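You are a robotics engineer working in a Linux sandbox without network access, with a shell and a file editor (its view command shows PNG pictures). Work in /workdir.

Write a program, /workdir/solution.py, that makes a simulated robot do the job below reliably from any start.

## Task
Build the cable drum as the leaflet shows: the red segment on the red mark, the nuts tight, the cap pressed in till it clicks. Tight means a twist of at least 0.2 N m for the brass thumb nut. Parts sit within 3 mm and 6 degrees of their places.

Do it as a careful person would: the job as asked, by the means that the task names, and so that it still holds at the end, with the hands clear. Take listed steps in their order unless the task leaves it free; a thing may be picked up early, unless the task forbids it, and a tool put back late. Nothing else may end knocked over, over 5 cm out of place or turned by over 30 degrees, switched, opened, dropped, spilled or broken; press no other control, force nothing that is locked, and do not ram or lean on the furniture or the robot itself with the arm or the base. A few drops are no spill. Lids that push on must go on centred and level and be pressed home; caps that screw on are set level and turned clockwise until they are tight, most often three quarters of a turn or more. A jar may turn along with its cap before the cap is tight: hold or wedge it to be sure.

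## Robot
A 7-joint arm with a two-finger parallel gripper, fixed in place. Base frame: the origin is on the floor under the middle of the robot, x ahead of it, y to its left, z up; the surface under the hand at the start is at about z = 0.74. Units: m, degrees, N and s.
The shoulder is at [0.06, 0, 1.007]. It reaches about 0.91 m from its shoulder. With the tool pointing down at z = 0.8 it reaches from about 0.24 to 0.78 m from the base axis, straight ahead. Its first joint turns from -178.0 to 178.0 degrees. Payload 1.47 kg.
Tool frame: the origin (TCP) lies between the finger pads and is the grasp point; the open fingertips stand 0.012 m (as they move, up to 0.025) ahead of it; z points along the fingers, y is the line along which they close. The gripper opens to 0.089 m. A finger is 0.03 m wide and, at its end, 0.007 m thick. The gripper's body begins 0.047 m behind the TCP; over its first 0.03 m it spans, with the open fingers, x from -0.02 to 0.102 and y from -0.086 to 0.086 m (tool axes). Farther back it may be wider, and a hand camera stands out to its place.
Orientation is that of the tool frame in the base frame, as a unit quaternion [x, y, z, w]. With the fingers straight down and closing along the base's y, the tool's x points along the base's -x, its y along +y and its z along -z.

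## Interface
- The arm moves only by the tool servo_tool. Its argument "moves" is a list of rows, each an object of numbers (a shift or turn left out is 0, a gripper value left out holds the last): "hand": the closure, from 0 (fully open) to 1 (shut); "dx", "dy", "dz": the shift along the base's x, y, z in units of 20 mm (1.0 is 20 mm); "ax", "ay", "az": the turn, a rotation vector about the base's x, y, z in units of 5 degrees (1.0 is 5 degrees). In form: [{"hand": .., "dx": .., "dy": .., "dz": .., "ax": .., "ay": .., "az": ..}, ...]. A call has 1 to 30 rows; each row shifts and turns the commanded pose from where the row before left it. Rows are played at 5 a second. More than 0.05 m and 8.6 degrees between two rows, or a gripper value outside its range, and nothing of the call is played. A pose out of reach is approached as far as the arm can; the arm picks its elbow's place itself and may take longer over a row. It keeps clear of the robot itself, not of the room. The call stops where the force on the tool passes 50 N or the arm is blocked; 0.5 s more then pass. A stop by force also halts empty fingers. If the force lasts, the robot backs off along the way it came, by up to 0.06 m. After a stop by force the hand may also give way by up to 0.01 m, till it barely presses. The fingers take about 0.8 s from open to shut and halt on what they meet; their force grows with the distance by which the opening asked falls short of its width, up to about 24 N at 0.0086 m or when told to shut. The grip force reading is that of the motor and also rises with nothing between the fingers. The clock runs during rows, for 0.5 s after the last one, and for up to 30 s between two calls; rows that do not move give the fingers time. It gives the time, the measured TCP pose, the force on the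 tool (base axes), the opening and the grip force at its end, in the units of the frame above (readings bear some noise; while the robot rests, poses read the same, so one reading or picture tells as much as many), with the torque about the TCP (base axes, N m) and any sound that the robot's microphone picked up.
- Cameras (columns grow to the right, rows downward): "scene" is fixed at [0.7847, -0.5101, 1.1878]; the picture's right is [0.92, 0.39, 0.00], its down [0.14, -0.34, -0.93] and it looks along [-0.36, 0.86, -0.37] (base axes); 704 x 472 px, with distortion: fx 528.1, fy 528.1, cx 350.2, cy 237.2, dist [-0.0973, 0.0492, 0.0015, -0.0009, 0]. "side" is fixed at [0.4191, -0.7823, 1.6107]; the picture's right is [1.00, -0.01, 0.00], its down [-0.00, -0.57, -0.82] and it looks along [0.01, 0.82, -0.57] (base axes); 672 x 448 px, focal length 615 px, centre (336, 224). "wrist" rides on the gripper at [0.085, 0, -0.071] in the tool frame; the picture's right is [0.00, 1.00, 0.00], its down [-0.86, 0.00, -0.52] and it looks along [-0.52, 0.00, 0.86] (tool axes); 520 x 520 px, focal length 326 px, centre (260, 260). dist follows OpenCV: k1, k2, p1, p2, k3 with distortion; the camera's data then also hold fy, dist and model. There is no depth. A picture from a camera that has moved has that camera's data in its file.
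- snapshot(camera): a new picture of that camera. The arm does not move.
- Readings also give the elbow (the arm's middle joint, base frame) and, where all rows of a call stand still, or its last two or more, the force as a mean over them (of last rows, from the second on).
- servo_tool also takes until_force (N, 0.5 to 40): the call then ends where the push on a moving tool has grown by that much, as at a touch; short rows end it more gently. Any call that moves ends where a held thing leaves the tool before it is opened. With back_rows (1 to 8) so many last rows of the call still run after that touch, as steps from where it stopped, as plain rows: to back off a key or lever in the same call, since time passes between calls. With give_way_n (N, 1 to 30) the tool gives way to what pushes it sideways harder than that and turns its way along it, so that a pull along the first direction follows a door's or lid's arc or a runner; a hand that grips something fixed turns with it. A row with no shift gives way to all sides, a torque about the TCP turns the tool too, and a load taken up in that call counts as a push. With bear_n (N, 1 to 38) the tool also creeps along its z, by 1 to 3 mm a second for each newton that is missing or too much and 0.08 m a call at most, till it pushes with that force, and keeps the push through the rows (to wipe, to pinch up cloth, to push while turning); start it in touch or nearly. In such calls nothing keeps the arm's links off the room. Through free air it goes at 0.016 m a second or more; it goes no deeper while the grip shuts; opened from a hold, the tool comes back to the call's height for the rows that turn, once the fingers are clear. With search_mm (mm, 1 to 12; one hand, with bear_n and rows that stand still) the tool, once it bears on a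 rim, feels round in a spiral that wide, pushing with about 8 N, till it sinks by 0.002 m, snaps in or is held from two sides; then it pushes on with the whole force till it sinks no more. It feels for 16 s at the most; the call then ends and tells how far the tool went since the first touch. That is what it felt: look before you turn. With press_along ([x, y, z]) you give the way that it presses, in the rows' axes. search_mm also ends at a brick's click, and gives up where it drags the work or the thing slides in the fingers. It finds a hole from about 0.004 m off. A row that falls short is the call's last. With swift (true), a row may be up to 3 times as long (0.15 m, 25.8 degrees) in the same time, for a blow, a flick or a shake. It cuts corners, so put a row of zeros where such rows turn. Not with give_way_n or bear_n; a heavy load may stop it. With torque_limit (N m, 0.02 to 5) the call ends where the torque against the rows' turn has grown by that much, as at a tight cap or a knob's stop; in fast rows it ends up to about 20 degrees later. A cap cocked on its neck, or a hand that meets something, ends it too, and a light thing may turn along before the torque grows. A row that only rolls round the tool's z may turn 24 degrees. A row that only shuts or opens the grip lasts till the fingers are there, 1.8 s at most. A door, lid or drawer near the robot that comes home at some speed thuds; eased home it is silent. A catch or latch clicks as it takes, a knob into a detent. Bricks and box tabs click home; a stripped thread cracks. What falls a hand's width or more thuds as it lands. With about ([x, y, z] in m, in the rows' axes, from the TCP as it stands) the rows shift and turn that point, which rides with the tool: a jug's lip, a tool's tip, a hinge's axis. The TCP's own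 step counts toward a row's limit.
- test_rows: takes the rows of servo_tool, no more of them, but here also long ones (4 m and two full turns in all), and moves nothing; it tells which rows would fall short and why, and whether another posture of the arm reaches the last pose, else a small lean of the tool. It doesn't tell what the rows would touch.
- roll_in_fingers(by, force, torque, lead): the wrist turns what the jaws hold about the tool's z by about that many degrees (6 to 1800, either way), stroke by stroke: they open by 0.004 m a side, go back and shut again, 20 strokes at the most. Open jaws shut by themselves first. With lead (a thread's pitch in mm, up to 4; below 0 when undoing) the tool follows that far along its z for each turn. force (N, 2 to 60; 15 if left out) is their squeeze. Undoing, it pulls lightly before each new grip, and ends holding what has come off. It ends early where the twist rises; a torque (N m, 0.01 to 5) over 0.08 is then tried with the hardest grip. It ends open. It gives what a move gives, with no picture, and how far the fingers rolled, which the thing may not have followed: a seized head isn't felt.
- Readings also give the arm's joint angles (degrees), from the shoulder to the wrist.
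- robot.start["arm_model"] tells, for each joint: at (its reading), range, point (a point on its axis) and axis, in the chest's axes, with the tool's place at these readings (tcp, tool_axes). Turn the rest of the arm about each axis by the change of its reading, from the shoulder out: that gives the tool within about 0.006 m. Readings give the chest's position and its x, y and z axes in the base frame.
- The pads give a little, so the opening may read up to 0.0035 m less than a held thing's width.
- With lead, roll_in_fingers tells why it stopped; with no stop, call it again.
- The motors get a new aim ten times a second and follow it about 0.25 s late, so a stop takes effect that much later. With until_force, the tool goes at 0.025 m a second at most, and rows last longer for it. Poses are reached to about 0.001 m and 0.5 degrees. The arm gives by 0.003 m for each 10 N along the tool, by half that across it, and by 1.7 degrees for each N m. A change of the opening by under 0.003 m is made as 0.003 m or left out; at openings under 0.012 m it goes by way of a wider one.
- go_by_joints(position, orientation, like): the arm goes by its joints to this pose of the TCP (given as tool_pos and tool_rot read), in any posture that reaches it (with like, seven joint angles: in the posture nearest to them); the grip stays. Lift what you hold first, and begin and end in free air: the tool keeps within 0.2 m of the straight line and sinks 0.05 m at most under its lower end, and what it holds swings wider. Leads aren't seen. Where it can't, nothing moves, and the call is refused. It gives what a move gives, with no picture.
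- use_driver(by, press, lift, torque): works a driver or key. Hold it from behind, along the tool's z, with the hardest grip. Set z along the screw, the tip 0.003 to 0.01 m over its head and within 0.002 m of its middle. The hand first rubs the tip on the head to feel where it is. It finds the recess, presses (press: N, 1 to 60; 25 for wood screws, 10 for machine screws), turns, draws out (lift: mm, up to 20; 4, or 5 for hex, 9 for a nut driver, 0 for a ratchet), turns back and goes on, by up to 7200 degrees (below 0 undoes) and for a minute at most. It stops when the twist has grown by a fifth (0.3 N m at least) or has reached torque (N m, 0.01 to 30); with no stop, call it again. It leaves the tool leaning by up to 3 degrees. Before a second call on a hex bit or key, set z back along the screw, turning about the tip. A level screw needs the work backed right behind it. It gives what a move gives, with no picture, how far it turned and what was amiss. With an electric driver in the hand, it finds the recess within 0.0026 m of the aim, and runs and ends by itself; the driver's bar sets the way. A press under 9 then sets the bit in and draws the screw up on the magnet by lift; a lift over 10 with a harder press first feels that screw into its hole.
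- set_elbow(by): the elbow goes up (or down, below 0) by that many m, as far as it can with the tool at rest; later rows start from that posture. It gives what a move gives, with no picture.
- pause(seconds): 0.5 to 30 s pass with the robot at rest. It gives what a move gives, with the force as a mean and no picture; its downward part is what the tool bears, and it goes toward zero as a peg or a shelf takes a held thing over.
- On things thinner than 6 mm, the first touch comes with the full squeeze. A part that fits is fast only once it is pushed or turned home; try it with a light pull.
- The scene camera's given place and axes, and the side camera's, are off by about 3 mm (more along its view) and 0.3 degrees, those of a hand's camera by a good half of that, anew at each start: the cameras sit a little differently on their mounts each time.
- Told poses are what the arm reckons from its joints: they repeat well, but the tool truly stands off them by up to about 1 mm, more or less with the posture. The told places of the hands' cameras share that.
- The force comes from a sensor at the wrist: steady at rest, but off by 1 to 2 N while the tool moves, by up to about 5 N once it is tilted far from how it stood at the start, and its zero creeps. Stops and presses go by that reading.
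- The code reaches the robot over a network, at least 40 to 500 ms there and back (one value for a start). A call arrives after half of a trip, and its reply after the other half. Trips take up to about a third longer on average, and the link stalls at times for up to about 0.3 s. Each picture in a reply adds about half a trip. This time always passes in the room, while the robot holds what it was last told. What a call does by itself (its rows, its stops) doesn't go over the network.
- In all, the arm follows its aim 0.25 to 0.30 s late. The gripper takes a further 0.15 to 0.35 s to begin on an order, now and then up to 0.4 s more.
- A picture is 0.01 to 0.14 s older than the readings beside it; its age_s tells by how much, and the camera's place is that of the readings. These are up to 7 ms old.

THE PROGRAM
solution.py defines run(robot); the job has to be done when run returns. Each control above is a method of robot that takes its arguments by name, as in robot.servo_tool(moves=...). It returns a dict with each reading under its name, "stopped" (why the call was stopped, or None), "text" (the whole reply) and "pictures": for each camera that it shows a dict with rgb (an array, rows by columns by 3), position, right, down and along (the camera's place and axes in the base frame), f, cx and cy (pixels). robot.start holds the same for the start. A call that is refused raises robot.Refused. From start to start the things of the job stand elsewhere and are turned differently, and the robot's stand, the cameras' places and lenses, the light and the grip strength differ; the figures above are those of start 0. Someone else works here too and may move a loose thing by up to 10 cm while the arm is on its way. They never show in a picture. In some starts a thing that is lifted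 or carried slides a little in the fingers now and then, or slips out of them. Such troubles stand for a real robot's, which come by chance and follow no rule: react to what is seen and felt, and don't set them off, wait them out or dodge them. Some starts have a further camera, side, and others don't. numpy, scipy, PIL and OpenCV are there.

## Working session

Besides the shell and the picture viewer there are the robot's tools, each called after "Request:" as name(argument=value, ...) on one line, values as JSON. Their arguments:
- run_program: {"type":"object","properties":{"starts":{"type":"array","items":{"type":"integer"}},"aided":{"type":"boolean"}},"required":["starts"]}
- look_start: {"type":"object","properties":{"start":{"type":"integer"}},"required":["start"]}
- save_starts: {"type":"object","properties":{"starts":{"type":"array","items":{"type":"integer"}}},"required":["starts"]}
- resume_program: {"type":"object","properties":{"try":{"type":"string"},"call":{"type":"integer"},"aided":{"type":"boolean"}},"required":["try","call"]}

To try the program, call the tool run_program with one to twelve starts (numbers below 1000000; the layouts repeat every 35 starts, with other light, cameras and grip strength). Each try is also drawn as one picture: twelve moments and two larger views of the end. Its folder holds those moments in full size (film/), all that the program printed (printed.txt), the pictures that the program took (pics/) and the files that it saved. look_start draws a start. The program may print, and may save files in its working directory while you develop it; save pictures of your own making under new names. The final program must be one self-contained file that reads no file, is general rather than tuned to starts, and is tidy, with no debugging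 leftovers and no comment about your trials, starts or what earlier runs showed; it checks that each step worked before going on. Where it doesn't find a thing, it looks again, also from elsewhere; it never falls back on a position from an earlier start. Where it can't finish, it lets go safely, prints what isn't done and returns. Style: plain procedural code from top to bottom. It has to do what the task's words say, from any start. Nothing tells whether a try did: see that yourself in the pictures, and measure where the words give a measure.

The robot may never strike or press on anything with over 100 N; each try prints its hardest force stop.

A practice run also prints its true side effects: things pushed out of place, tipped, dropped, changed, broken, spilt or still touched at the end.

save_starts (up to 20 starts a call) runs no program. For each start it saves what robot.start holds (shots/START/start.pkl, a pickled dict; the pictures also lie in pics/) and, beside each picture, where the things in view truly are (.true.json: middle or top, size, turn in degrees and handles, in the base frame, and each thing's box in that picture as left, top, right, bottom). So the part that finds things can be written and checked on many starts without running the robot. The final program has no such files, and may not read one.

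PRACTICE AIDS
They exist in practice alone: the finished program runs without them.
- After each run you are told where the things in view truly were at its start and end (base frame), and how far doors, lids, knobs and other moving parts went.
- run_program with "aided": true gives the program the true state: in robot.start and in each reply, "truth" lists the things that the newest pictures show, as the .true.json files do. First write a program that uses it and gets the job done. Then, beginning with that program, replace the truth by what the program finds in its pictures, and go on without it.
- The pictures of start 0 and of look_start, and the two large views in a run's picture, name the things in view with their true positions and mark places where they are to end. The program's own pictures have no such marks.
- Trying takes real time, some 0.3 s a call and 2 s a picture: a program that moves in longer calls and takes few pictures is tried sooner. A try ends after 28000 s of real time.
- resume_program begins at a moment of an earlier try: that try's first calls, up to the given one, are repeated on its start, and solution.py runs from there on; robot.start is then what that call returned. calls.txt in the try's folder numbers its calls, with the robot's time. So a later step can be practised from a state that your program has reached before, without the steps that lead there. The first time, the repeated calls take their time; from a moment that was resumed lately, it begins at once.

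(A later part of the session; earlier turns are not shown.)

```bash
cd /workdir && sed -n 520,900p solution.py
```

```text
    load = placed(MODELS[job["held"]["kind"]]["solids"], job["grip"]) if job["held"] else []
    return np.vstack([hand_spheres(round(job["reading"]["opening"], 3)), spheres_on(load, 0.006, 0.001)])


def raised(job, tool, height):
    """The pose lifted to at least a height over the board, and drawn in where the arm would be stretched."""
    tool = shifted(tool, Z * max(job["kit"][2, 3] + height - tool[2, 3], 0))
    inward = unit((job["arm"]["shoulder"] - tool[:3, 3]) * [1, 1, 0])
    return shifted(tool, inward * 1.1 * max(0.012 - solve_arm(job, [tool])[1][0], 0)) if height > 0 else tool


def edge_distance(job, tool):
    """How far behind the table's front edge the held part is with the hand at a pose."""
    return (inverse(job["kit"]) @ tool @ job["grip"])[1, 3] - TABLE_FRONT


def over_board(job, tool, margin=0.065):
    """The pose drawn back, so that what the hand carries is at least a margin behind the table's front edge."""
    return shifted(tool, job["kit"][:3, 1] * max(margin - edge_distance(job, tool), 0)) if job["held"] else tool


def leave_edge(job):
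    """Brings a part that was picked up near the table's front edge in over the board, as far as there is room."""
    start, spheres, solids = tool_pose(job), moving_spheres(job), obstacles(job)
    margins = [margin for margin in (0.12, 0.1, 0.08, 0.06) if margin > edge_distance(job, start) + 0.03]
    for margin, rise in sorted(itertools.product(margins, (0, 0.012, 0.024)), key=lambda way: 2 * way[1] - way[0]):
        above = shifted(start, Z * rise)
        inward = sweep(above, over_board(job, shifted(above, Z * 0.012), margin), 0.01)
        if np.isfinite(rate_poses(job, inward, spheres + [0, 0, 0, 0.004], solids)).all():
            follow(job, sweep(start, above, 0.012) + inward)
            return


def find_route(job, goal):
    """The lowest free way to the goal: up, across, with the wrist turning within its range, and down."""
    start, solids = tool_pose(job), obstacles(job)
    spheres = moving_spheres(job)
    joints, _, arm = solve_arm(job, [start, goal])
    wanted_room = min(0.008, clearance([start, goal], spheres, arm, solids).min() - 0.001)
    wrist_turn = joints[1, 6] - job["reading"]["joint angles"][6]
    front = apply(job["kit"], (0, -0.1, 0))
    short = norm((goal - start)[:2, 3]) < 0.03
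    for detour, height in itertools.product((False, True), (0, 0.08, 0.1, 0.125, 0.15, 0.18, 0.22, 0.27, 0.33)[not short:]):
        first, last = (raised(job, over_board(job, end) if height and not detour else end, height) for end in (start, goal))
        roll = roll_between(first, last)
        roll += 360 * round((wrist_turn - roll) / 360)
        across = sweep(first, last, 0.025, 7.0, roll)
        if detour:
            bulge = (front - across[len(across) // 2][:3, 3]) * [1, 1, 0]
            across = sweep(first, last, 0.025 / (1 + 3 * norm(bulge) / (norm(last[:3, 3] - first[:3, 3]) + 0.02)), 7.0, roll)
            across = [shifted(step, bulge * np.sin(np.pi * (k + 1) / len(across))) for k, step in enumerate(across)]
        way = sweep(start, first, 0.02) + across + sweep(last, goal, 0.02)
        joints, spare, arm = solve_arm(job, way)
        if spare.min() < 0.002 or joints[:, 3].max() > 172 or joints[:, 5].max() > 135:
            continue
        room = clearance(way, spheres, arm, solids)
        ends = np.minimum(*(norm(np.array(way)[:, :3, 3] - end[:3, 3], axis=1) for end in (start, goal)))
        if (room >= np.minimum(wanted_room + ends * 0.1, 0.008)).all():
            return way
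    return None


def change_posture(job, goal):
    """Goes by joints, well above the bench, to the elbow-up posture over the goal."""
    above = raised(job, goal, 0.3)
    glide(job, raised(job, tool_pose(job), 0.3))
    like = [float(angle) for angle in solve_arm(job, [above])[0][0]]
    orientation = Rotation.from_matrix(above[:3, :3]).as_quat().tolist()
    command(job, "go_by_joints", position=above[:3, 3].tolist(), orientation=orientation, like=like)


def posture_has_drifted(job):
    now, wanted = np.array(job["reading"]["joint angles"]), solve_arm(job, [tool_pose(job)])[0][0]
    return abs(now[2]) > 70 or abs(now[4] - wanted[4]) > 50 or abs(now[6] - wanted[6]) > 50


def has_dropped(job):
    return job["held"] is not None and (job["slipped"] or job["reading"]["opening"] < 0.003)


def travel(job, goal):
    """Takes the hand to a pose in free air; tells whether it arrived."""
    for attempt in range(3):
        if attempt or (not job["held"] and posture_has_drifted(job)):
            change_posture(job, goal)
        way = find_route(job, goal)
        if way and follow(job, way):
            error = difference(goal, tool_pose(job))
            if norm(error[:3]) < 0.004 and norm(error[3:]) < 0.03:
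                return True
        if has_dropped(job):
            return False
    job["shunned"].append(goal)
    return False


# ---------------------------------------------------------------- pictures

def camera_pose(picture):
    axes = Rotation.from_matrix(np.c_[picture["right"], picture["down"], picture["along"]]).as_matrix()
    return pose(picture["position"], axes)


def stress_colour(levels):
    """Scales up colour against brightness, so that outlines count for more than shadows and highlights."""
    return 3 * levels - 2 * levels.mean(-1, keepdims=True)


def make_view(job, picture):
    """A picture made ready for measuring: its camera, the hand in it, and maps of its edges and colours."""
    image, centre = picture["rgb"].astype(np.float32), np.array([picture["cx"], picture["cy"]]) - 0.5
    if picture.get("dist") is not None:
        matrix = np.array([[picture["f"], 0, centre[0]], [0, picture.get("fy", picture["f"]), centre[1]], [0, 0, 1]])
        square = matrix.copy()
        square[1, 1] = picture["f"]
        image = cv2.undistort(image, matrix, np.array(picture["dist"], float), None, square)
    levels = stress_colour(np.log(cv2.GaussianBlur(image, (0, 0), 0.9) + 20))
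    dx, dy = (cv2.Sobel(levels, cv2.CV_32F, *order, scale=0.125) for order in ((1, 0), (0, 1)))
    power = (dx * dx + dy * dy).mean(2)
    grain = np.dstack([(dx * dx - dy * dy).mean(2), 2 * (dx * dy).mean(2)]) / (power + 0.04 ** 2)[..., None]
    smooth = cv2.GaussianBlur(image, (0, 0), 1)
    tool = tool_pose(job)
    return {"image": image, "grain": grain, "glare": np.clip((smooth.max(2) - 235) / 15, 0, 1), "tints": {},
            "chroma": np.log(smooth[..., ::2] + 4) - np.log(smooth[..., 1:2] + 4), "focal": picture["f"], "centre": centre,
            "told": camera_pose(picture), "camera": camera_pose(picture) @ job["mount"],
            "tool": tool, "hand": placed(finger_solids(job["reading"]["opening"]) + HAND_BODY[:1], tool)}


def take_view(job):
    return make_view(job, job["robot"].snapshot(camera="wrist")["pictures"]["wrist"])


def project(view, points):
    """The pixels at which a view shows points."""
    local = (points - view["camera"][:3, 3]) @ view["camera"][:3, :3]
    return local[..., :2] / np.maximum(local[..., 2:], 1e-3) * view["focal"] + view["centre"]


def sample(image, pixels):
    """Values of an image at a two-dimensional array of pixels; zero outside it."""
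    return cv2.remap(image, pixels.astype(np.float32), None, cv2.INTER_LINEAR)


def in_sight(view, points, blockers):
    """Which points lie in the picture with neither the hand nor any of the solids before them."""
    pixels, eye = project(view, points), view["camera"][:3, 3]
    inside = (pixels > 4).all(1) & (pixels < np.array(view["image"].shape[1::-1]) - 5).all(1)
    inside[inside] = ~hidden(points[inside], eye, view["hand"], 0.0012) & ~hidden(points[inside], eye, blockers, -0.001)
    return inside


def silhouettes(view, point_sets):
    """A mask of the picture that covers the convex hull of each set of points."""
    mask = np.zeros(view["image"].shape[:2], np.uint8)
    for points in point_sets:
        cv2.fillConvexPoly(mask, cv2.convexHull(np.clip(project(view, points), -2000, 2000).astype(np.int32)), 1)
    return mask


def tint(job, view, kind):
    """How much each pixel has the colour of a kind of part, judged against the colour of the wood."""
    hue = HUES[kind]
    if hue not in view["tints"]:
        red, blue = np.moveaxis(view["chroma"] - job["wood"], -1, 0)
        off = (np.degrees(np.arctan2(blue, red)) - hue + 180) % 360 - 180
        match = np.clip(np.hypot(red, blue) / 0.1 - 0.6, 0, 1) * np.exp(-(off / 32) ** 4)
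        if hue == HUES["white"]:
            discs = [solid for solid in obstacles(job) if solid[0] == "disc" and solid[1][0] > 0.099]
            on_disc = silhouettes(view, [skin(solid, 0.02) for solid in discs])
            match *= np.where(on_disc, np.clip(view["image"].mean(2) / job["wood level"] * 2.5 - 1.9, 0, 1), 1)
        view["tints"][hue] = np.maximum(match, 0.7 * view["glare"]).astype(np.float32)
    return view["tints"][hue]


def measure_wood(job, views):
    """Takes the colour and the brightness of the board as the standard for this light."""
    spots, values = apply(job["kit"], np.mgrid[-0.37:0.37:0.005, -0.16:0.1:0.005, 0:1].reshape(3, -1).T), []
    for view in views:
        columns, rows = project(view, spots[in_sight(view, spots, obstacles(job))]).astype(int).T
        values.append(np.c_[view["chroma"][rows, columns], view["image"][rows, columns].mean(1)])
    *job["wood"], job["wood level"] = np.median(np.vstack(values), 0)


def edge_agreement(view, grain, points, tangents):
    """How well the picture shows edges that run along the tangents at the points."""
    pixels = project(view, points)
    x, y = np.moveaxis(project(view, points + tangents * 1e-4) - pixels, -1, 0)
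    found = sample(grain, pixels)
    return (found[..., 0] * (y * y - x * x) - found[..., 1] * 2 * x * y) / (x * x + y * y + 1e-9)


# ---------------------------------------------------------------- fitting models to pictures

def seen_edges(view, shape, frame, blockers):
    """Points and tangents, in the base frame, of a model's edges that a view can show."""
    points, tangents = outline(shape, frame, view["camera"][:3, 3])
    points, tangents = apply(frame, points), tangents @ frame[:3, :3].T
    keep = in_sight(view, points, blockers)
    return points[keep], tangents[keep]


def match_edges(view, shape, frame, blockers, reach):
    """For each edge sample in sight: its miss in pixels, a weight, the point, and the miss's gradient in space."""
    points, tangents = seen_edges(view, shape, frame, blockers)
    if not len(points):
        return np.zeros(0), np.zeros(0), points, points
    pixels = project(view, points)
    along = project(view, points + tangents * 1e-4) - pixels
    along /= norm(along, axis=1, keepdims=True) + 1e-12
    normals, steps = along[:, ::-1] * [1, -1], np.arange(-reach - 1.5, reach + 1.6, 0.5)
    across = steps[:, None] * normals[:, None]
    profile = sum(sample(view["image"], (pixels + side * along)[:, None] + across) for side in (-1, 0, 1)) / 3
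    slope = profile[:, 4:] + profile[:, 3:-1] - profile[:, 1:-3] - profile[:, :-4]
    slope = np.sqrt((stress_colour(slope / (profile.mean(1, keepdims=True) + 30)) ** 2).mean(2))
    middle, steps, rows = slope[:, 1:-1], steps[3:-3], np.arange(len(points))
    peaks = middle * ((middle >= slope[:, :-2]) & (middle > slope[:, 2:]))
    best = (np.minimum(peaks, 0.5 + 0.1 * peaks) * np.exp(-0.5 * (steps / reach) ** 2)).argmax(1)
    before, top, after = (slope[rows, best + k] for k in range(3))
    misses = steps[best] + np.clip(0.25 * (before - after) / np.minimum(before - 2 * top + after, -1e-6), -0.5, 0.5)
    gradients = np.stack([((project(view, points + axis * 1e-5) - pixels) * normals).sum(1) for axis in (X, Y, Z)], 1) / 1e-5
    return misses, np.clip(peaks[rows, best] / 0.3 - 0.15, 0, 1), points, gradients


def robust_step(misses, weights, rates, stiffness, pull, reach):
    """The step that best explains the misses, held by springs toward a given step."""
    step = np.zeros(rates.shape[1])
    for scale in (reach, reach / 2, reach / 3, reach / 4):
        trust = weights / (1 + ((misses - rates @ step) / scale) ** 2)
        step = np.linalg.solve(rates.T @ (rates * trust[:, None]) + stiffness, rates.T @ (trust * misses) + stiffness @ pull)
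    return step


def fit(views, shape, frame, blockers, reaches, slack, axes=np.eye(3)):
    """Moves a model's pose onto the edges in the views; slack is how far it may be off along and about the axes."""
    guess, springs = frame, np.kron(np.eye(2), axes) * 2 / slack
    for reach in reaches:
        matches = [match_edges(view, shape, frame, blockers, reach) for view in views]
        misses, weights, points, gradients = map(np.concatenate, zip(*matches))
        rates = np.c_[gradients, np.cross(points - frame[:3, 3], gradients)]
        frame = nudged(frame, robust_step(misses, weights, rates, springs @ springs.T, difference(guess, frame), reach))
    return frame


def edge_quality(views, shape, frame, blockers):
    """The share of a model's edges in sight that the views confirm."""
    total, count = 0, 20
    for view in views:
        points, tangents = seen_edges(view, shape, frame, blockers)
        if len(points):
            total += edge_agreement(view, view["grain"], points[:, None], tangents[:, None]).sum()
            count += len(points)
    return total / count


def calibrate(job, views):
    """Finds the hub's pose and the way the wrist camera sits on its mount from views of the hub."""
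    stiffness = np.diag(4 / np.square([0.02, 0.02, 3e-4, 2e-5, 2e-5, 0.1] + [0.004] * 3 + [0.01] * 3 + [1e-4] * 3 * len(views)))
    offsets = np.zeros((len(views), 3))
    for reach in (12, 9, 7, 5, 4, 3, 2, 2):
        blocks = []
        for index, view in enumerate(views):
            view["camera"] = camera = shifted(view["told"] @ job["mount"], offsets[index])
            misses, weights, points, gradients = match_edges(view, HUB, job["kit"], [], reach)
            by_kit = np.c_[gradients, np.cross(points - job["kit"][:3, 3], gradients)]
            by_mount = np.c_[-gradients @ camera[:3, :3], np.cross(gradients, points - camera[:3, 3]) @ camera[:3, :3]]
            blocks.append(np.c_[misses, weights, by_kit, by_mount, np.kron(np.eye(len(views))[index], -gradients)])
        table, pull = np.vstack(blocks), np.r_[np.zeros(6), difference(np.eye(4), job["mount"]), -offsets.ravel()]
        pull[2] = TABLE_HEIGHT - TABLE_TOP - job["kit"][2, 3]
        step = robust_step(table[:, 0], table[:, 1], table[:, 2:], stiffness, pull, reach)
        job["kit"], job["mount"] = nudged(job["kit"], step[:6]), job["mount"] @ nudged(np.eye(4), step[6:12])
        offsets += step[12:].reshape(-1, 3)
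    quality = edge_quality(views, HUB, job["kit"], [])
    for view in views:
        view["camera"] = view["told"] @ job["mount"]
    return quality


# ---------------------------------------------------------------- looking

LOOKING = [tool_rotation(heading, tilt) for heading in range(0, 360, 15) for tilt in (-10, 0, 12, 25, 38, 50, 60)]


def viewpoint(job, target, away, wish, heading=None, without=None):
    """A free pose whose camera sees the target from a distance, as nearly as can be from the wished direction."""
    sight = job["camera_on_tool"][:3, :3] @ unit((0, -0.1, 1))
    tools = []
    for rotation, extra in itertools.product(LOOKING, (1, 1.25)):
        tools.append(pose(target - rotation @ (sight * away * extra + job["camera_on_tool"][:3, 3]), rotation))
    tools, now = np.array(tools), tool_pose(job)
    heading = now[:3, 0] if heading is None else heading
    cost = np.array([angle_between(-tool[:3, :3] @ sight, wish) / 12 + angle_between(tool[:3, 0], heading) / 90
                     for tool in tools])
    cost += np.tile([0, 1], len(LOOKING)) + strain(*solve_arm(job, tools)[:2]) + shunning(job, tools)
    spheres, solids = moving_spheres(job) + [0, 0, 0, 0.008], obstacles(job)
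    blockers = obstacles(job, without)
    for index in np.argsort(cost)[:80]:
        eye = (tools[index] @ job["camera_on_tool"])[:3, 3]
        if np.isfinite(cost[index] + rate_poses(job, tools[[index]], spheres, solids)[0]):
            if without is None or not hidden(target[None], eye, blockers, -0.004)[0]:
                return tools[index]
    return None


def look(job, target, away, wish=Z, heading=None, without=None):
    """Goes to look at a point; gives a list of the one view, or an empty list if it cannot be had."""
    goal = viewpoint(job, target, away, wish, heading, without)
    return [take_view(job)] if goal is not None and travel(job, goal) else []


# ---------------------------------------------------------------- finding the dark discs

BOARD_CORNERS = [(-0.38, -0.165, 0), (0.38, -0.165, 0), (0.38, 0.105, 0), (-0.38, 0.105, 0), (-0.38, -0.165, 0)]
LAYOUT = model([disc(0.1, 0, HUB_TOP), disc(0.1, 0, 0.013, CHEEK_REST[:2, 3])],
               [rim(0.1, HUB_TOP, step=0.008), rim(0.1, 0.013, CHEEK_REST[:2, 3], step=0.008), line(*BOARD_CORNERS, step=0.015)])


def coarse_maps(view, blur):
    """A view with its blurred edge grain and a map of what is dark grey."""
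    brightness = view["image"].mean(2) / view["image"].mean()
    dark = np.exp(-brightness ** 4 - (view["chroma"] ** 2).sum(2) / 0.05)
    return view, cv2.GaussianBlur(view["grain"], (0, 0), blur) * blur, dark


def disc_scores(maps, places, rotation, edges, faces):
    """For each place, how well the views show the edges, and dark grey at the points of the faces."""
    scores = np.zeros(len(places))
    for (view, grain, dark), first in itertools.product(maps, range(0, len(places), 20000)):
        some = places[first:first + 20000, None]
        agreement = edge_agreement(view, grain, some + edges[:, :3] @ rotation.T, edges[:, 3:] @ rotation.T).mean(1)
        scores[first:first + 20000] += agreement + 0.5 * sample(dark, project(view, some + faces @ rotation.T)).mean(1)
    return scores


def guess_kit(views):
    """The pose at which the board with its two dark discs best suits the views."""
    maps, face = [coarse_maps(view, 2) for view in views], rim(0.07, HUB_TOP, step=0.03)[:, :3]
    grid = np.mgrid[0:0.9:0.008, -0.8:0.8:0.008, 0:1][..., 0].transpose(1, 2, 0) + Z * (TABLE_HEIGHT - TABLE_TOP)
    scores = disc_scores(maps, grid.reshape(-1, 3), np.eye(3), rim(0.1, HUB_TOP, step=0.015), face).reshape(grid.shape[:2])
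    peaks = scores == ndimage.maximum_filter(scores, 9)
    places = grid[peaks][np.argsort(-scores[peaks])[:8]]
    places = (places[:, None] + np.mgrid[-1:2, -1:2, 0:1].reshape(3, -1).T * 0.006).reshape(-1, 3)
    faces = np.vstack([face, face + CHEEK_REST[:3, 3] - Z * HUB_TOP])
    table = np.array([disc_scores(maps, places, about(Z, yaw), LAYOUT["edges"], faces) for yaw in range(0, 360, 2)])
    yaw, place = np.unravel_index(table.argmax(), table.shape)
    return fit(views, LAYOUT, pose(places[place], about(Z, 2 * yaw)), [], (6, 4, 3), (0.01, 0.01, 0.001, 1e-4, 1e-4, 0.1))


def find_leaflet(job, views):
    """Where along the back of the board the leaflet stands."""
    middle, edges = job["kit"] @ LEAFLET_PLACE, LEAFLET["edges"]
    frames = np.array([middle @ pose(shift) for shift in np.mgrid[-0.12:0.12:0.003, -0.005:0.016:0.005, 0:1].reshape(3, -1).T])
    points, tangents = frames[:, None, :3, 3] + edges[:, :3] @ middle[:3, :3].T, edges[:, 3:] @ middle[:3, :3].T
    scores = sum(edge_agreement(view, coarse_maps(view, 1.5)[1], points, tangents).mean(1) for view in views)
    return fit(views, LEAFLET, frames[scores.argmax()], [], (4, 3, 2), (0.003, 0.002, 0.0001, 1e-4, 1e-4, 0.01))


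def fit_cheek(job, views, guess, blockers):
    """Fits the cheek from a rough pose, turned to where its red ring shows; gives (quality, pose)."""
    frame = fit(views, MODELS["cheek"], guess, blockers, (14, 10, 7, 5, 3), (0.01, 0.01, 0.005, 0.1, 0.1, 0.001))
    spins = np.array([frame @ pose(rotation=about(Z, spin)) for spin in range(0, 360, 2)])
    rings = np.array([apply(spin, rim(0.011, 0, ANCHOR)[:, :3]) for spin in spins])
    redness = sum(sample(tint(job, view, "red") * (1 - view["glare"]), project(view, rings)).mean(1) for view in views)
    frame = fit(views, MODELS["cheek"], spins[redness.argmax()], blockers, (6, 4, 3, 2, 2), (0.003, 0.003, 0.003, 0.1, 0.1, 0.1))
    return edge_quality(views, MODELS["cheek"], frame, blockers), frame


def search_cheek(job, views, guess, blockers):
    """Looks for the cheek at a guessed pose, and then all around it, level or leaning; gives (quality, pose)."""
    fits = [fit_cheek(job, views, guess, blockers)]
    if fits[0][0] < 0.65:
        places = np.mgrid[-0.128:0.13:0.008, -0.128:0.13:0.008, 0:0.1:0.01].reshape(3, -1).T + [*guess[:2, 3], job["kit"][2, 3]]
        places = places[distance(placed([disc(0.1, -0.02, RIM_TOP)], job["kit"])[0], places) > 0]
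        edges, face = np.vstack([rim(0.1, 0, step=0.02), rim(0.0228, 0.015, step=0.012)]), rim(0.07, 0, step=0.04)[:, :3]
        maps, trials = [coarse_maps(view, 3) for view in views], []
        for rotation in leanings(((0, 1), (8, 6), (16, 12), (24, 16), (33, 20))):
            scores = disc_scores(maps, places, rotation, edges, face)
            trials += [(scores[index], pose(places[index], rotation)) for index in np.argsort(-scores)[:2]]
        fits += [fit_cheek(job, views, frame, blockers) for _, frame in sorted(trials, key=lambda trial: -trial[0])[:12]]
    return max(fits, key=lambda entry: entry[0])
```

```bash
cd /workdir && cat src/50_finding.py
```

```text
# ---------------------------------------------------------------- finding parts

GOOD_FIT, FAIR_FIT, POOR_FIT = 0.55, 0.35, 0.2
AT_REST, LEANING = (0.004, 0.004, 0.0003, 0.003, 0.003, 0.3), (0.003, 0.003, 0.001, 0.15, 0.15, 0.3)
LIKELY_LEANS = {"sleeve": (35, 81), "nut": (14, 90), "pin": (14, 81), "cap": (14, 90)}
LIFTS = (0, 0.012, 0.024)
CELL = 0.003
CELLS = np.mgrid[-0.6:0.6:CELL, -0.215:0.29:CELL, 0:1][..., 0].transpose(1, 2, 0)
SQUARE = np.mgrid[-1:1:19j, -1:1:19j, 0:1].reshape(3, -1).T


def template(view, kind, frame, blockers=None):
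    """What a part at a pose should show, as a patch of edge grain and colour, with the pixel of its corner."""
    shape = MODELS[kind]
    points, tangents = outline(shape, frame, view["camera"][:3, 3])
    points, tangents = apply(frame, points), tangents @ frame[:3, :3].T
    pixels = np.clip(project(view, points), -200, 700)
    seen = np.ones(len(points), bool) if blockers is None else in_sight(view, points, blockers)
    corner = np.floor(pixels.min(0)).astype(int) - 8
    patch = np.zeros((*np.ceil(pixels.max(0) - corner).astype(int)[::-1] + 9, 3), np.float32)
    x, y = (project(view, points + tangents * 1e-4) - pixels)[seen].T
    grain = np.c_[y * y - x * x, -2 * x * y] / (x * x + y * y + 1e-9)[:, None] / max(seen.sum(), 0.7 * len(seen))
    columns, rows = np.round(pixels[seen] - corner).astype(int).T
    np.add.at(patch[..., :2], (rows, columns), 0.5 * grain)
    body = np.zeros(patch.shape[:2], np.uint8)
    for piece in shape["pieces"]:
        corners = np.clip(project(view, apply(frame, piece)), -200, 700) - corner
        cv2.fillConvexPoly(body, cv2.convexHull(np.round(corners * 8).astype(np.int32)), 1, shift=3)
    around = cv2.dilate(body, np.ones((7, 7), np.uint8)) - body
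    patch[..., 2] = 0.5 * (body / (body.sum() + 1) - around / (around.sum() + 1))
    return patch, corner


def evidence(job, view, kind, blur=0.6):
    """The maps of a view that templates are laid on; for a loose sleeve, with the other pale things blanked out."""
    grain = cv2.GaussianBlur(view["grain"], (0, 0), blur) * (0.7 + 0.4 * blur)
    maps = np.dstack([grain, tint(job, view, kind)]).astype(np.float32)
    if kind == "sleeve" and not job["held"]:
        pale = [apply(job["kit"], skin(LABEL, 1)), apply(job["leaflet"], LEAFLET["edges"][:, :3])]
        pale += [apply(part["pose"], piece) for part in job["parts"] if part["kind"] in SEGMENTS and not part["built"]
                 for piece in MODELS["white"]["pieces"]]
        maps[cv2.dilate(silhouettes(view, pale), np.ones((3, 3), np.uint8)) > 0] = 0
    return maps


def window(image, corner, size):
    """A part of an image, filled up with zeros beyond its borders."""
    return cv2.warpAffine(image, np.c_[np.eye(2), -corner], (int(size[1]), int(size[0])), flags=cv2.INTER_NEAREST)


def qualities(job, views, kind, frames, blockers):
    """How well the views bear out a part at each pose, by its edges and its colour, from 0 to about 1."""
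    result = np.zeros(len(frames))
    for view in views:
        image = evidence(job, view, kind)
        for index, frame in enumerate(frames):
            patch, corner = template(view, kind, frame, blockers)
            result[index] += (window(image, corner, patch.shape) * patch).sum() / len(views)
    return result


def rank_poses(job, views, kind, trials):
    """From trials of one rotation and many close places each, the best pose of each, the best first."""
    near, ranked = trials[0][1][0], []
    maps = [evidence(job, view, kind, min(0.0009 * view["focal"] / norm(near - view["camera"][:3, 3]), 2.5)) for view in views]
    for rotation, places in trials:
        middle, scores = places[len(places) // 2], 0
        for view, image in zip(views, maps):
            patch, corner = template(view, kind, pose(middle, rotation))
            shifts = project(view, places) - project(view, middle)
            margin = int(min(abs(shifts).max(), 100)) + 1
            response = cv2.matchTemplate(window(image, corner - margin, np.add(patch.shape, 2 * margin)), patch, cv2.TM_CCORR)
            scores += sample(response, shifts[:, None] + margin)[:, 0]
        ranked.append((scores.max(), pose(places[scores.argmax()], rotation)))
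    return [frame for _, frame in sorted(ranked, key=lambda entry: -entry[0])]


def ground_height(job, points):
    """The height of the table, the board, the pin's block or the disc that lies under each point."""
    discs = [solid for solid in obstacles(job) if solid[0] == "disc" and solid[1][0] > 0.039 and solid[2] < 0.02]
    heights = np.full(points.shape[:-1], job["kit"][2, 3] + TABLE_TOP)
    for shape, size, height, frame in placed([BOARD, PIN_BLOCK], job["kit"]) + discs:
        x, y = np.moveaxis((points[..., :2] - frame[:2, 3]) @ frame[:2, :2], -1, 0)
        inside = (flat_distance(shape, size, x, y) < -0.0015) & ((size != PIN_BLOCK[1]) | (np.hypot(x, y) > 0.005))
        heights = np.where(inside, np.maximum(heights, frame[2, 3] + height), heights)
    return heights


def resting_trials(job, kind, near, rotations, lift):
    """For each rotation, the places around a point where the part would lie on the ground, or that much above it."""
    floor = ground_height(job, np.mgrid[-0.1:0.1:201j, -0.1:0.1:201j, 0:1][..., 0].T + near).astype(np.float32)
    trials = []
    for rotation in rotations:
        hull, places = MODELS[kind]["edges"][::3, :3] @ rotation.T, SQUARE * 0.012 + near
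        places[:, 2] = lift + (sample(floor, ((places - near)[:, None, :2] + hull[:, :2] + 0.1) / 0.001) - hull[:, 2]).max(1)
        trials.append((rotation, places))
    return trials


def attitudes(kind, bearing):
    """The ways a part may lie; for a segment, those whose length runs near a bearing."""
    if kind in SEGMENTS:
        tilts = [np.eye(3), *(about(X, angle) for angle in (-90, -25, 25, 90)), about(Y, -14), about(Y, 14)]
        return [about(Z, bearing + half + step) @ tilt for half in (0, 180) for step in range(-18, 19, 6) for tilt in tilts]
    rings = ((0, 1), (25, 8), (52, 18), (70, 20), (90, 24), (110, 20), (130, 14), (155, 8), (180, 1))
    return leanings(rings[:5] if kind == "sleeve" else rings)


def search_part(job, views, kind, guess, blockers, lifts=(0,)):
    """Tries a part in many ways around a guessed pose and fits the best; gives (quality, pose)."""
    shape, best = MODELS[kind], (0, guess)
    wobbles = [np.eye(3)] + [about(polar(1, bearing), 9) for bearing in range(0, 360, 60)]
    for lift in lifts:
        ranked = rank_poses(job, views, kind, resting_trials(job, kind, guess[:3, 3], attitudes(kind, bearing_of(guess)), lift))
        level = [frame for frame in ranked if abs(frame[2, 2]) > 0.999][:2]
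        level += [frame for frame in ranked if abs(frame[2, 2]) < 0.001][:2]
        fits = [fit(views, shape, frame, blockers, (5, 3, 2, 2), LEANING if lift else AT_REST) for frame in level]
        finer = [wobble @ frame[:3, :3] for frame in ranked[:6] for wobble in wobbles]
        for frame in rank_poses(job, views, kind, resting_trials(job, kind, ranked[0][:3, 3], finer, lift))[:5] + [guess]:
            frame = fit(views, shape, frame, blockers, (6, 4, 3, 2, 2), LEANING)
            least, most = LIKELY_LEANS.get(kind, (0, 90))
            if lift or not level or least <= np.degrees(np.arccos(min(abs(frame[2, 2]), 1))) <= most:
                fits.append(frame)
        scores = qualities(job, views, kind, fits, blockers) - 0.03 * (np.arange(len(fits)) >= len(level)) - 0.05 * (lift > 0)
        if scores.max() > best[0]:
            best = (scores.max(), fits[scores.argmax()])
        if best[0] > GOOD_FIT:
            break
    return best


def either_way_up(job, views, kind, guess, blockers):
    """The best fit of a segment that lies on its side: rocking on its back, or standing on its ends."""
    along, fits = unit(guess[:3, 0] * [1, 1, 0]), [guess]
    for bulge in (Z, -Z):
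        lying = np.c_[along, bulge, np.cross(along, bulge)]
        rotations = [about(Z, yaw) @ lying @ about(Z, rock) for yaw in (-3, 0, 3) for rock in range(-15, 16, 3)]
        fits += rank_poses(job, views, kind, resting_trials(job, kind, guess[:3, 3], rotations, 0))[:3]
    fits = [fit(views, MODELS[kind], frame, blockers, (5, 3, 2, 2), LEANING) for frame in fits]
    return max(fits, key=lambda frame: edge_quality(views, MODELS[kind], frame, blockers))


def overlaps(job, kind, frame, without=None):
    """Whether a part at this pose would share its room with the leaflet, the hub or another part."""
    solids = [solid for solid in obstacles(job, without) if solid[0] != "box" and solid[1][0] > 0.007]
    inner = apply(frame, np.array([piece.mean(0) for piece in MODELS[kind]["pieces"]]))
    across, back, _ = apply(inverse(job["leaflet"]), inner).T
    in_leaflet = (abs(across) < 0.21) & (back > (-0.006 if kind in SEGMENTS else 0.005))
    return in_leaflet.any() or any(distance(solid, inner).min() < 0.002 for solid in solids)


def colour_map(job, views, kind):
    """For each cell of the table, how much the views agree that something of a part's colour stands on it."""
    cells = apply(job["kit"], CELLS).reshape(-1, 3)
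    cells[:, 2] = ground_height(job, cells)
    table, solids, grey, result = placed([TABLE], job["kit"])[0], obstacles(job), HUES[kind] == HUES["white"], 0
    alike = placed([LABEL], job["kit"]) + placed(LEAFLET["solids"], job["leaflet"])
    alike += [solid for solid in solids if grey and solid[0] != "box" and 0.007 < solid[1][0] < 0.099]
    for height in (0.008, 0.016, 0.024, 0.038):
        total, count = np.zeros(len(cells)), np.full(len(cells), 0.3)
        for view in views:
            eye, points = view["camera"][:3, 3], cells + Z * height
            behind = points + (points - eye) * (height / (eye[2] - points[:, 2:]))
            seen = in_sight(view, points, solids)
            seen[seen] = ~hidden(behind[seen], eye, alike, 0.002)
            if grey:
                seen[seen] = distance(table, behind[seen] * [1, 1, 0] + Z * table[3][2, 3]) < 0
            total[seen] += ndimage.map_coordinates(tint(job, view, kind), project(view, points[seen]).T[::-1], order=1)
            count[seen] += 1
        result = np.maximum(result, total / count)
    return result.reshape(CELLS.shape[:2]).astype(np.float32)


def likeliest_spot(kind, colours):
    """How well a colour map shows a part's footprint at best, with that cell and bearing."""
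    x, y = np.mgrid[-18:19, -18:19] * CELL
    best = (0, None, None)
    for bearing in range(0, 180, 15) if kind in SEGMENTS else (0,):
        if kind in SEGMENTS:
            along, across = (x * vector[0] + y * vector[1] for vector in (polar(1, bearing), polar(1, bearing + 90)))
            footprint = (abs(along) < 0.041) & (abs(across) < 0.014)
        else:
            footprint = np.hypot(x, y) < MODELS[kind]["solids"][-1][1][0]
        response = cv2.filter2D(colours, -1, (footprint / footprint.sum()).astype(np.float32))
        if response.max() > best[0]:
            best = (response.max(), CELLS[np.unravel_index(response.argmax(), response.shape)], bearing)
    return best


def views_of(views, point, blockers):
    """The few views that show a point best."""
    around = point + 0.008 * np.array([X, -X, Y, -Y])
    showing = [view for view in views if in_sight(view, around, blockers).mean() > 0.7]
    return sorted(showing, key=lambda view: norm(point - view["camera"][:3, 3]))[:3]


def candidates(job, views, kind, lifts):
    """Fits of a missing part at the likeliest spots of the table, as (quality, kind, pose)."""
    colours, found, blockers = colour_map(job, views, kind), [], obstacles(job)
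    for _ in range(missing(job, kind) + 7):
        strength, cell, bearing = likeliest_spot(kind, colours)
        if strength < 0.12 or sum(entry[0] > GOOD_FIT for entry in found) >= missing(job, kind):
            break
        colours[norm(CELLS - cell, axis=2) < 0.016] = 0
        guess = job["kit"] @ pose(cell, about(Z, bearing))
        guess[2, 3] = ground_height(job, guess[:3, 3]) + 0.02
        showing = views_of(views, guess[:3, 3] + Z * 0.012, blockers)
        if not showing:
            continue
        score, frame = search_part(job, showing, kind, guess, blockers, lifts)
        score -= 0.1 * sum(kind == other and norm(frame[:3, 3] - place) < 0.02 for other, place in job["decoys"])
        log("   seed", kind, round(strength, 2), mm(cell), [v.get("n") for v in showing], round(score, 2))  #D
        new = all(norm((frame - entry[2])[:3, 3]) > 0.012 for entry in found)
        if score > POOR_FIT and new and not overlaps(job, kind, frame):
            found.append((score, kind, frame))
            for solid in placed(MODELS[kind]["solids"], frame):
                colours[distance(solid, apply(job["kit"], CELLS) * [1, 1, 0] + Z * frame[2, 3]) < 0.006] = 0
    return found


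def missing(job, kind):
    """How many parts of a kind are not yet found."""
    return COUNTS[kind] - sum(part["kind"] == kind for part in job["parts"])


def find_parts(job, views, least, lifts=(0,)):
    """Adds what the views show of the missing parts to the known ones, the best fits first."""
    for kinds in (SEGMENTS, ("cap",), ("nut", "pin"), ("sleeve",)):
        found = [entry for kind in kinds if missing(job, kind) for entry in candidates(job, views, kind, lifts)]
        for score, kind, frame in sorted(found, key=lambda entry: -entry[0]):
            if score > least and missing(job, kind) and not overlaps(job, kind, frame):
                job["parts"].append({"kind": kind, "pose": frame, "built": False, "tries": 0})
                log("  found", kind, round(score, 2), where(job, frame), off(kind, frame))  #D


def forget(job, part):
    job["parts"] = [other for other in job["parts"] if other is not part]


def doubt(job, part):
    """Takes a find for mistaken, so that the next search prefers another spot."""
    job["decoys"].append((part["kind"], part["pose"][:3, 3]))
    forget(job, part)


def forget_moved(job, views):
    """Drops the loose parts that the views should show and do not."""
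    for part in [part for part in job["parts"] if not part["built"] and part["kind"] != "cheek"]:
        kind, frame, blockers = part["kind"], part["pose"], obstacles(job, part)
        body = apply(frame, np.vstack(MODELS[kind]["pieces"]) * 0.7 + Z * 0.001)
        close = [view for view in views if norm((view["camera"] - frame)[:3, 3]) < 0.33]
        showing = [view for view in close if in_sight(view, body, blockers).mean() > 0.8]
        if showing:
            refitted = fit(showing, MODELS[kind], frame, blockers, (3, 2), AT_REST)
            score = qualities(job, showing, kind, [frame, refitted], blockers).max()
            if score < (0.12 if kind == "sleeve" else 0.3):
                log("  gone", kind, round(score, 2), where(job, frame), [v["n"] for v in showing])  #D
                forget(job, part)


NEAR_SPOTS = [(-0.2, 0.03), (-0.36, 0.07), (-0.42, -0.07), (-0.3, -0.08), (-0.38, -0.2), (-0.25, -0.2), (-0.12, -0.2),
              (0.01, -0.2), (0.14, -0.2), (0.27, -0.19), (0.4, -0.17)]
FAR_SPOTS = [(0.5, -0.1), (0.45, 0.08), (0.3, 0.03), (0.13, 0.04), (0.05, -0.05), (-0.05, 0.03), (-0.13, -0.06), (-0.3, 0.17),
             (-0.47, 0.15), (-0.5, 0), (-0.48, -0.17)]


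def survey(job, spots, height):
    """Views from above of spots of the bench, each round from another side."""
    set_hand(job, OPEN)
    wish = Z + polar(0.35, 140 * job["rounds"]) * (job["rounds"] > 0)
    return [view for spot in spots for view in look(job, apply(job["kit"], (*spot, 0)), height, wish, job["kit"][:3, 1])]


def all_missing(job):
    return sum(missing(job, kind) for kind in COUNTS)


def take_stock(job):
    """Looks over the bench, and farther and closer as long as parts are missing."""
    views = []
    for spots, height, least, lifts in ((NEAR_SPOTS, 0.25, 0.42, (0,)), (FAR_SPOTS, 0.26, POOR_FIT, LIFTS)):
        views += survey(job, spots, height)
        forget_moved(job, views)
        find_parts(job, views, least, lifts)
        if not all_missing(job):
            break
    job["unfound"], job["rounds"] = all_missing(job), job["rounds"] + 1


def keep_track(job, views):
    """Checks the known parts against new views, and searches for those that have been moved or have fallen."""
    forget_moved(job, views)
    if all_missing(job) > job["unfound"]:
        find_parts(job, views, 0.5, (0, 0.012))
    if all_missing(job) > job["unfound"]:
        take_stock(job)
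```

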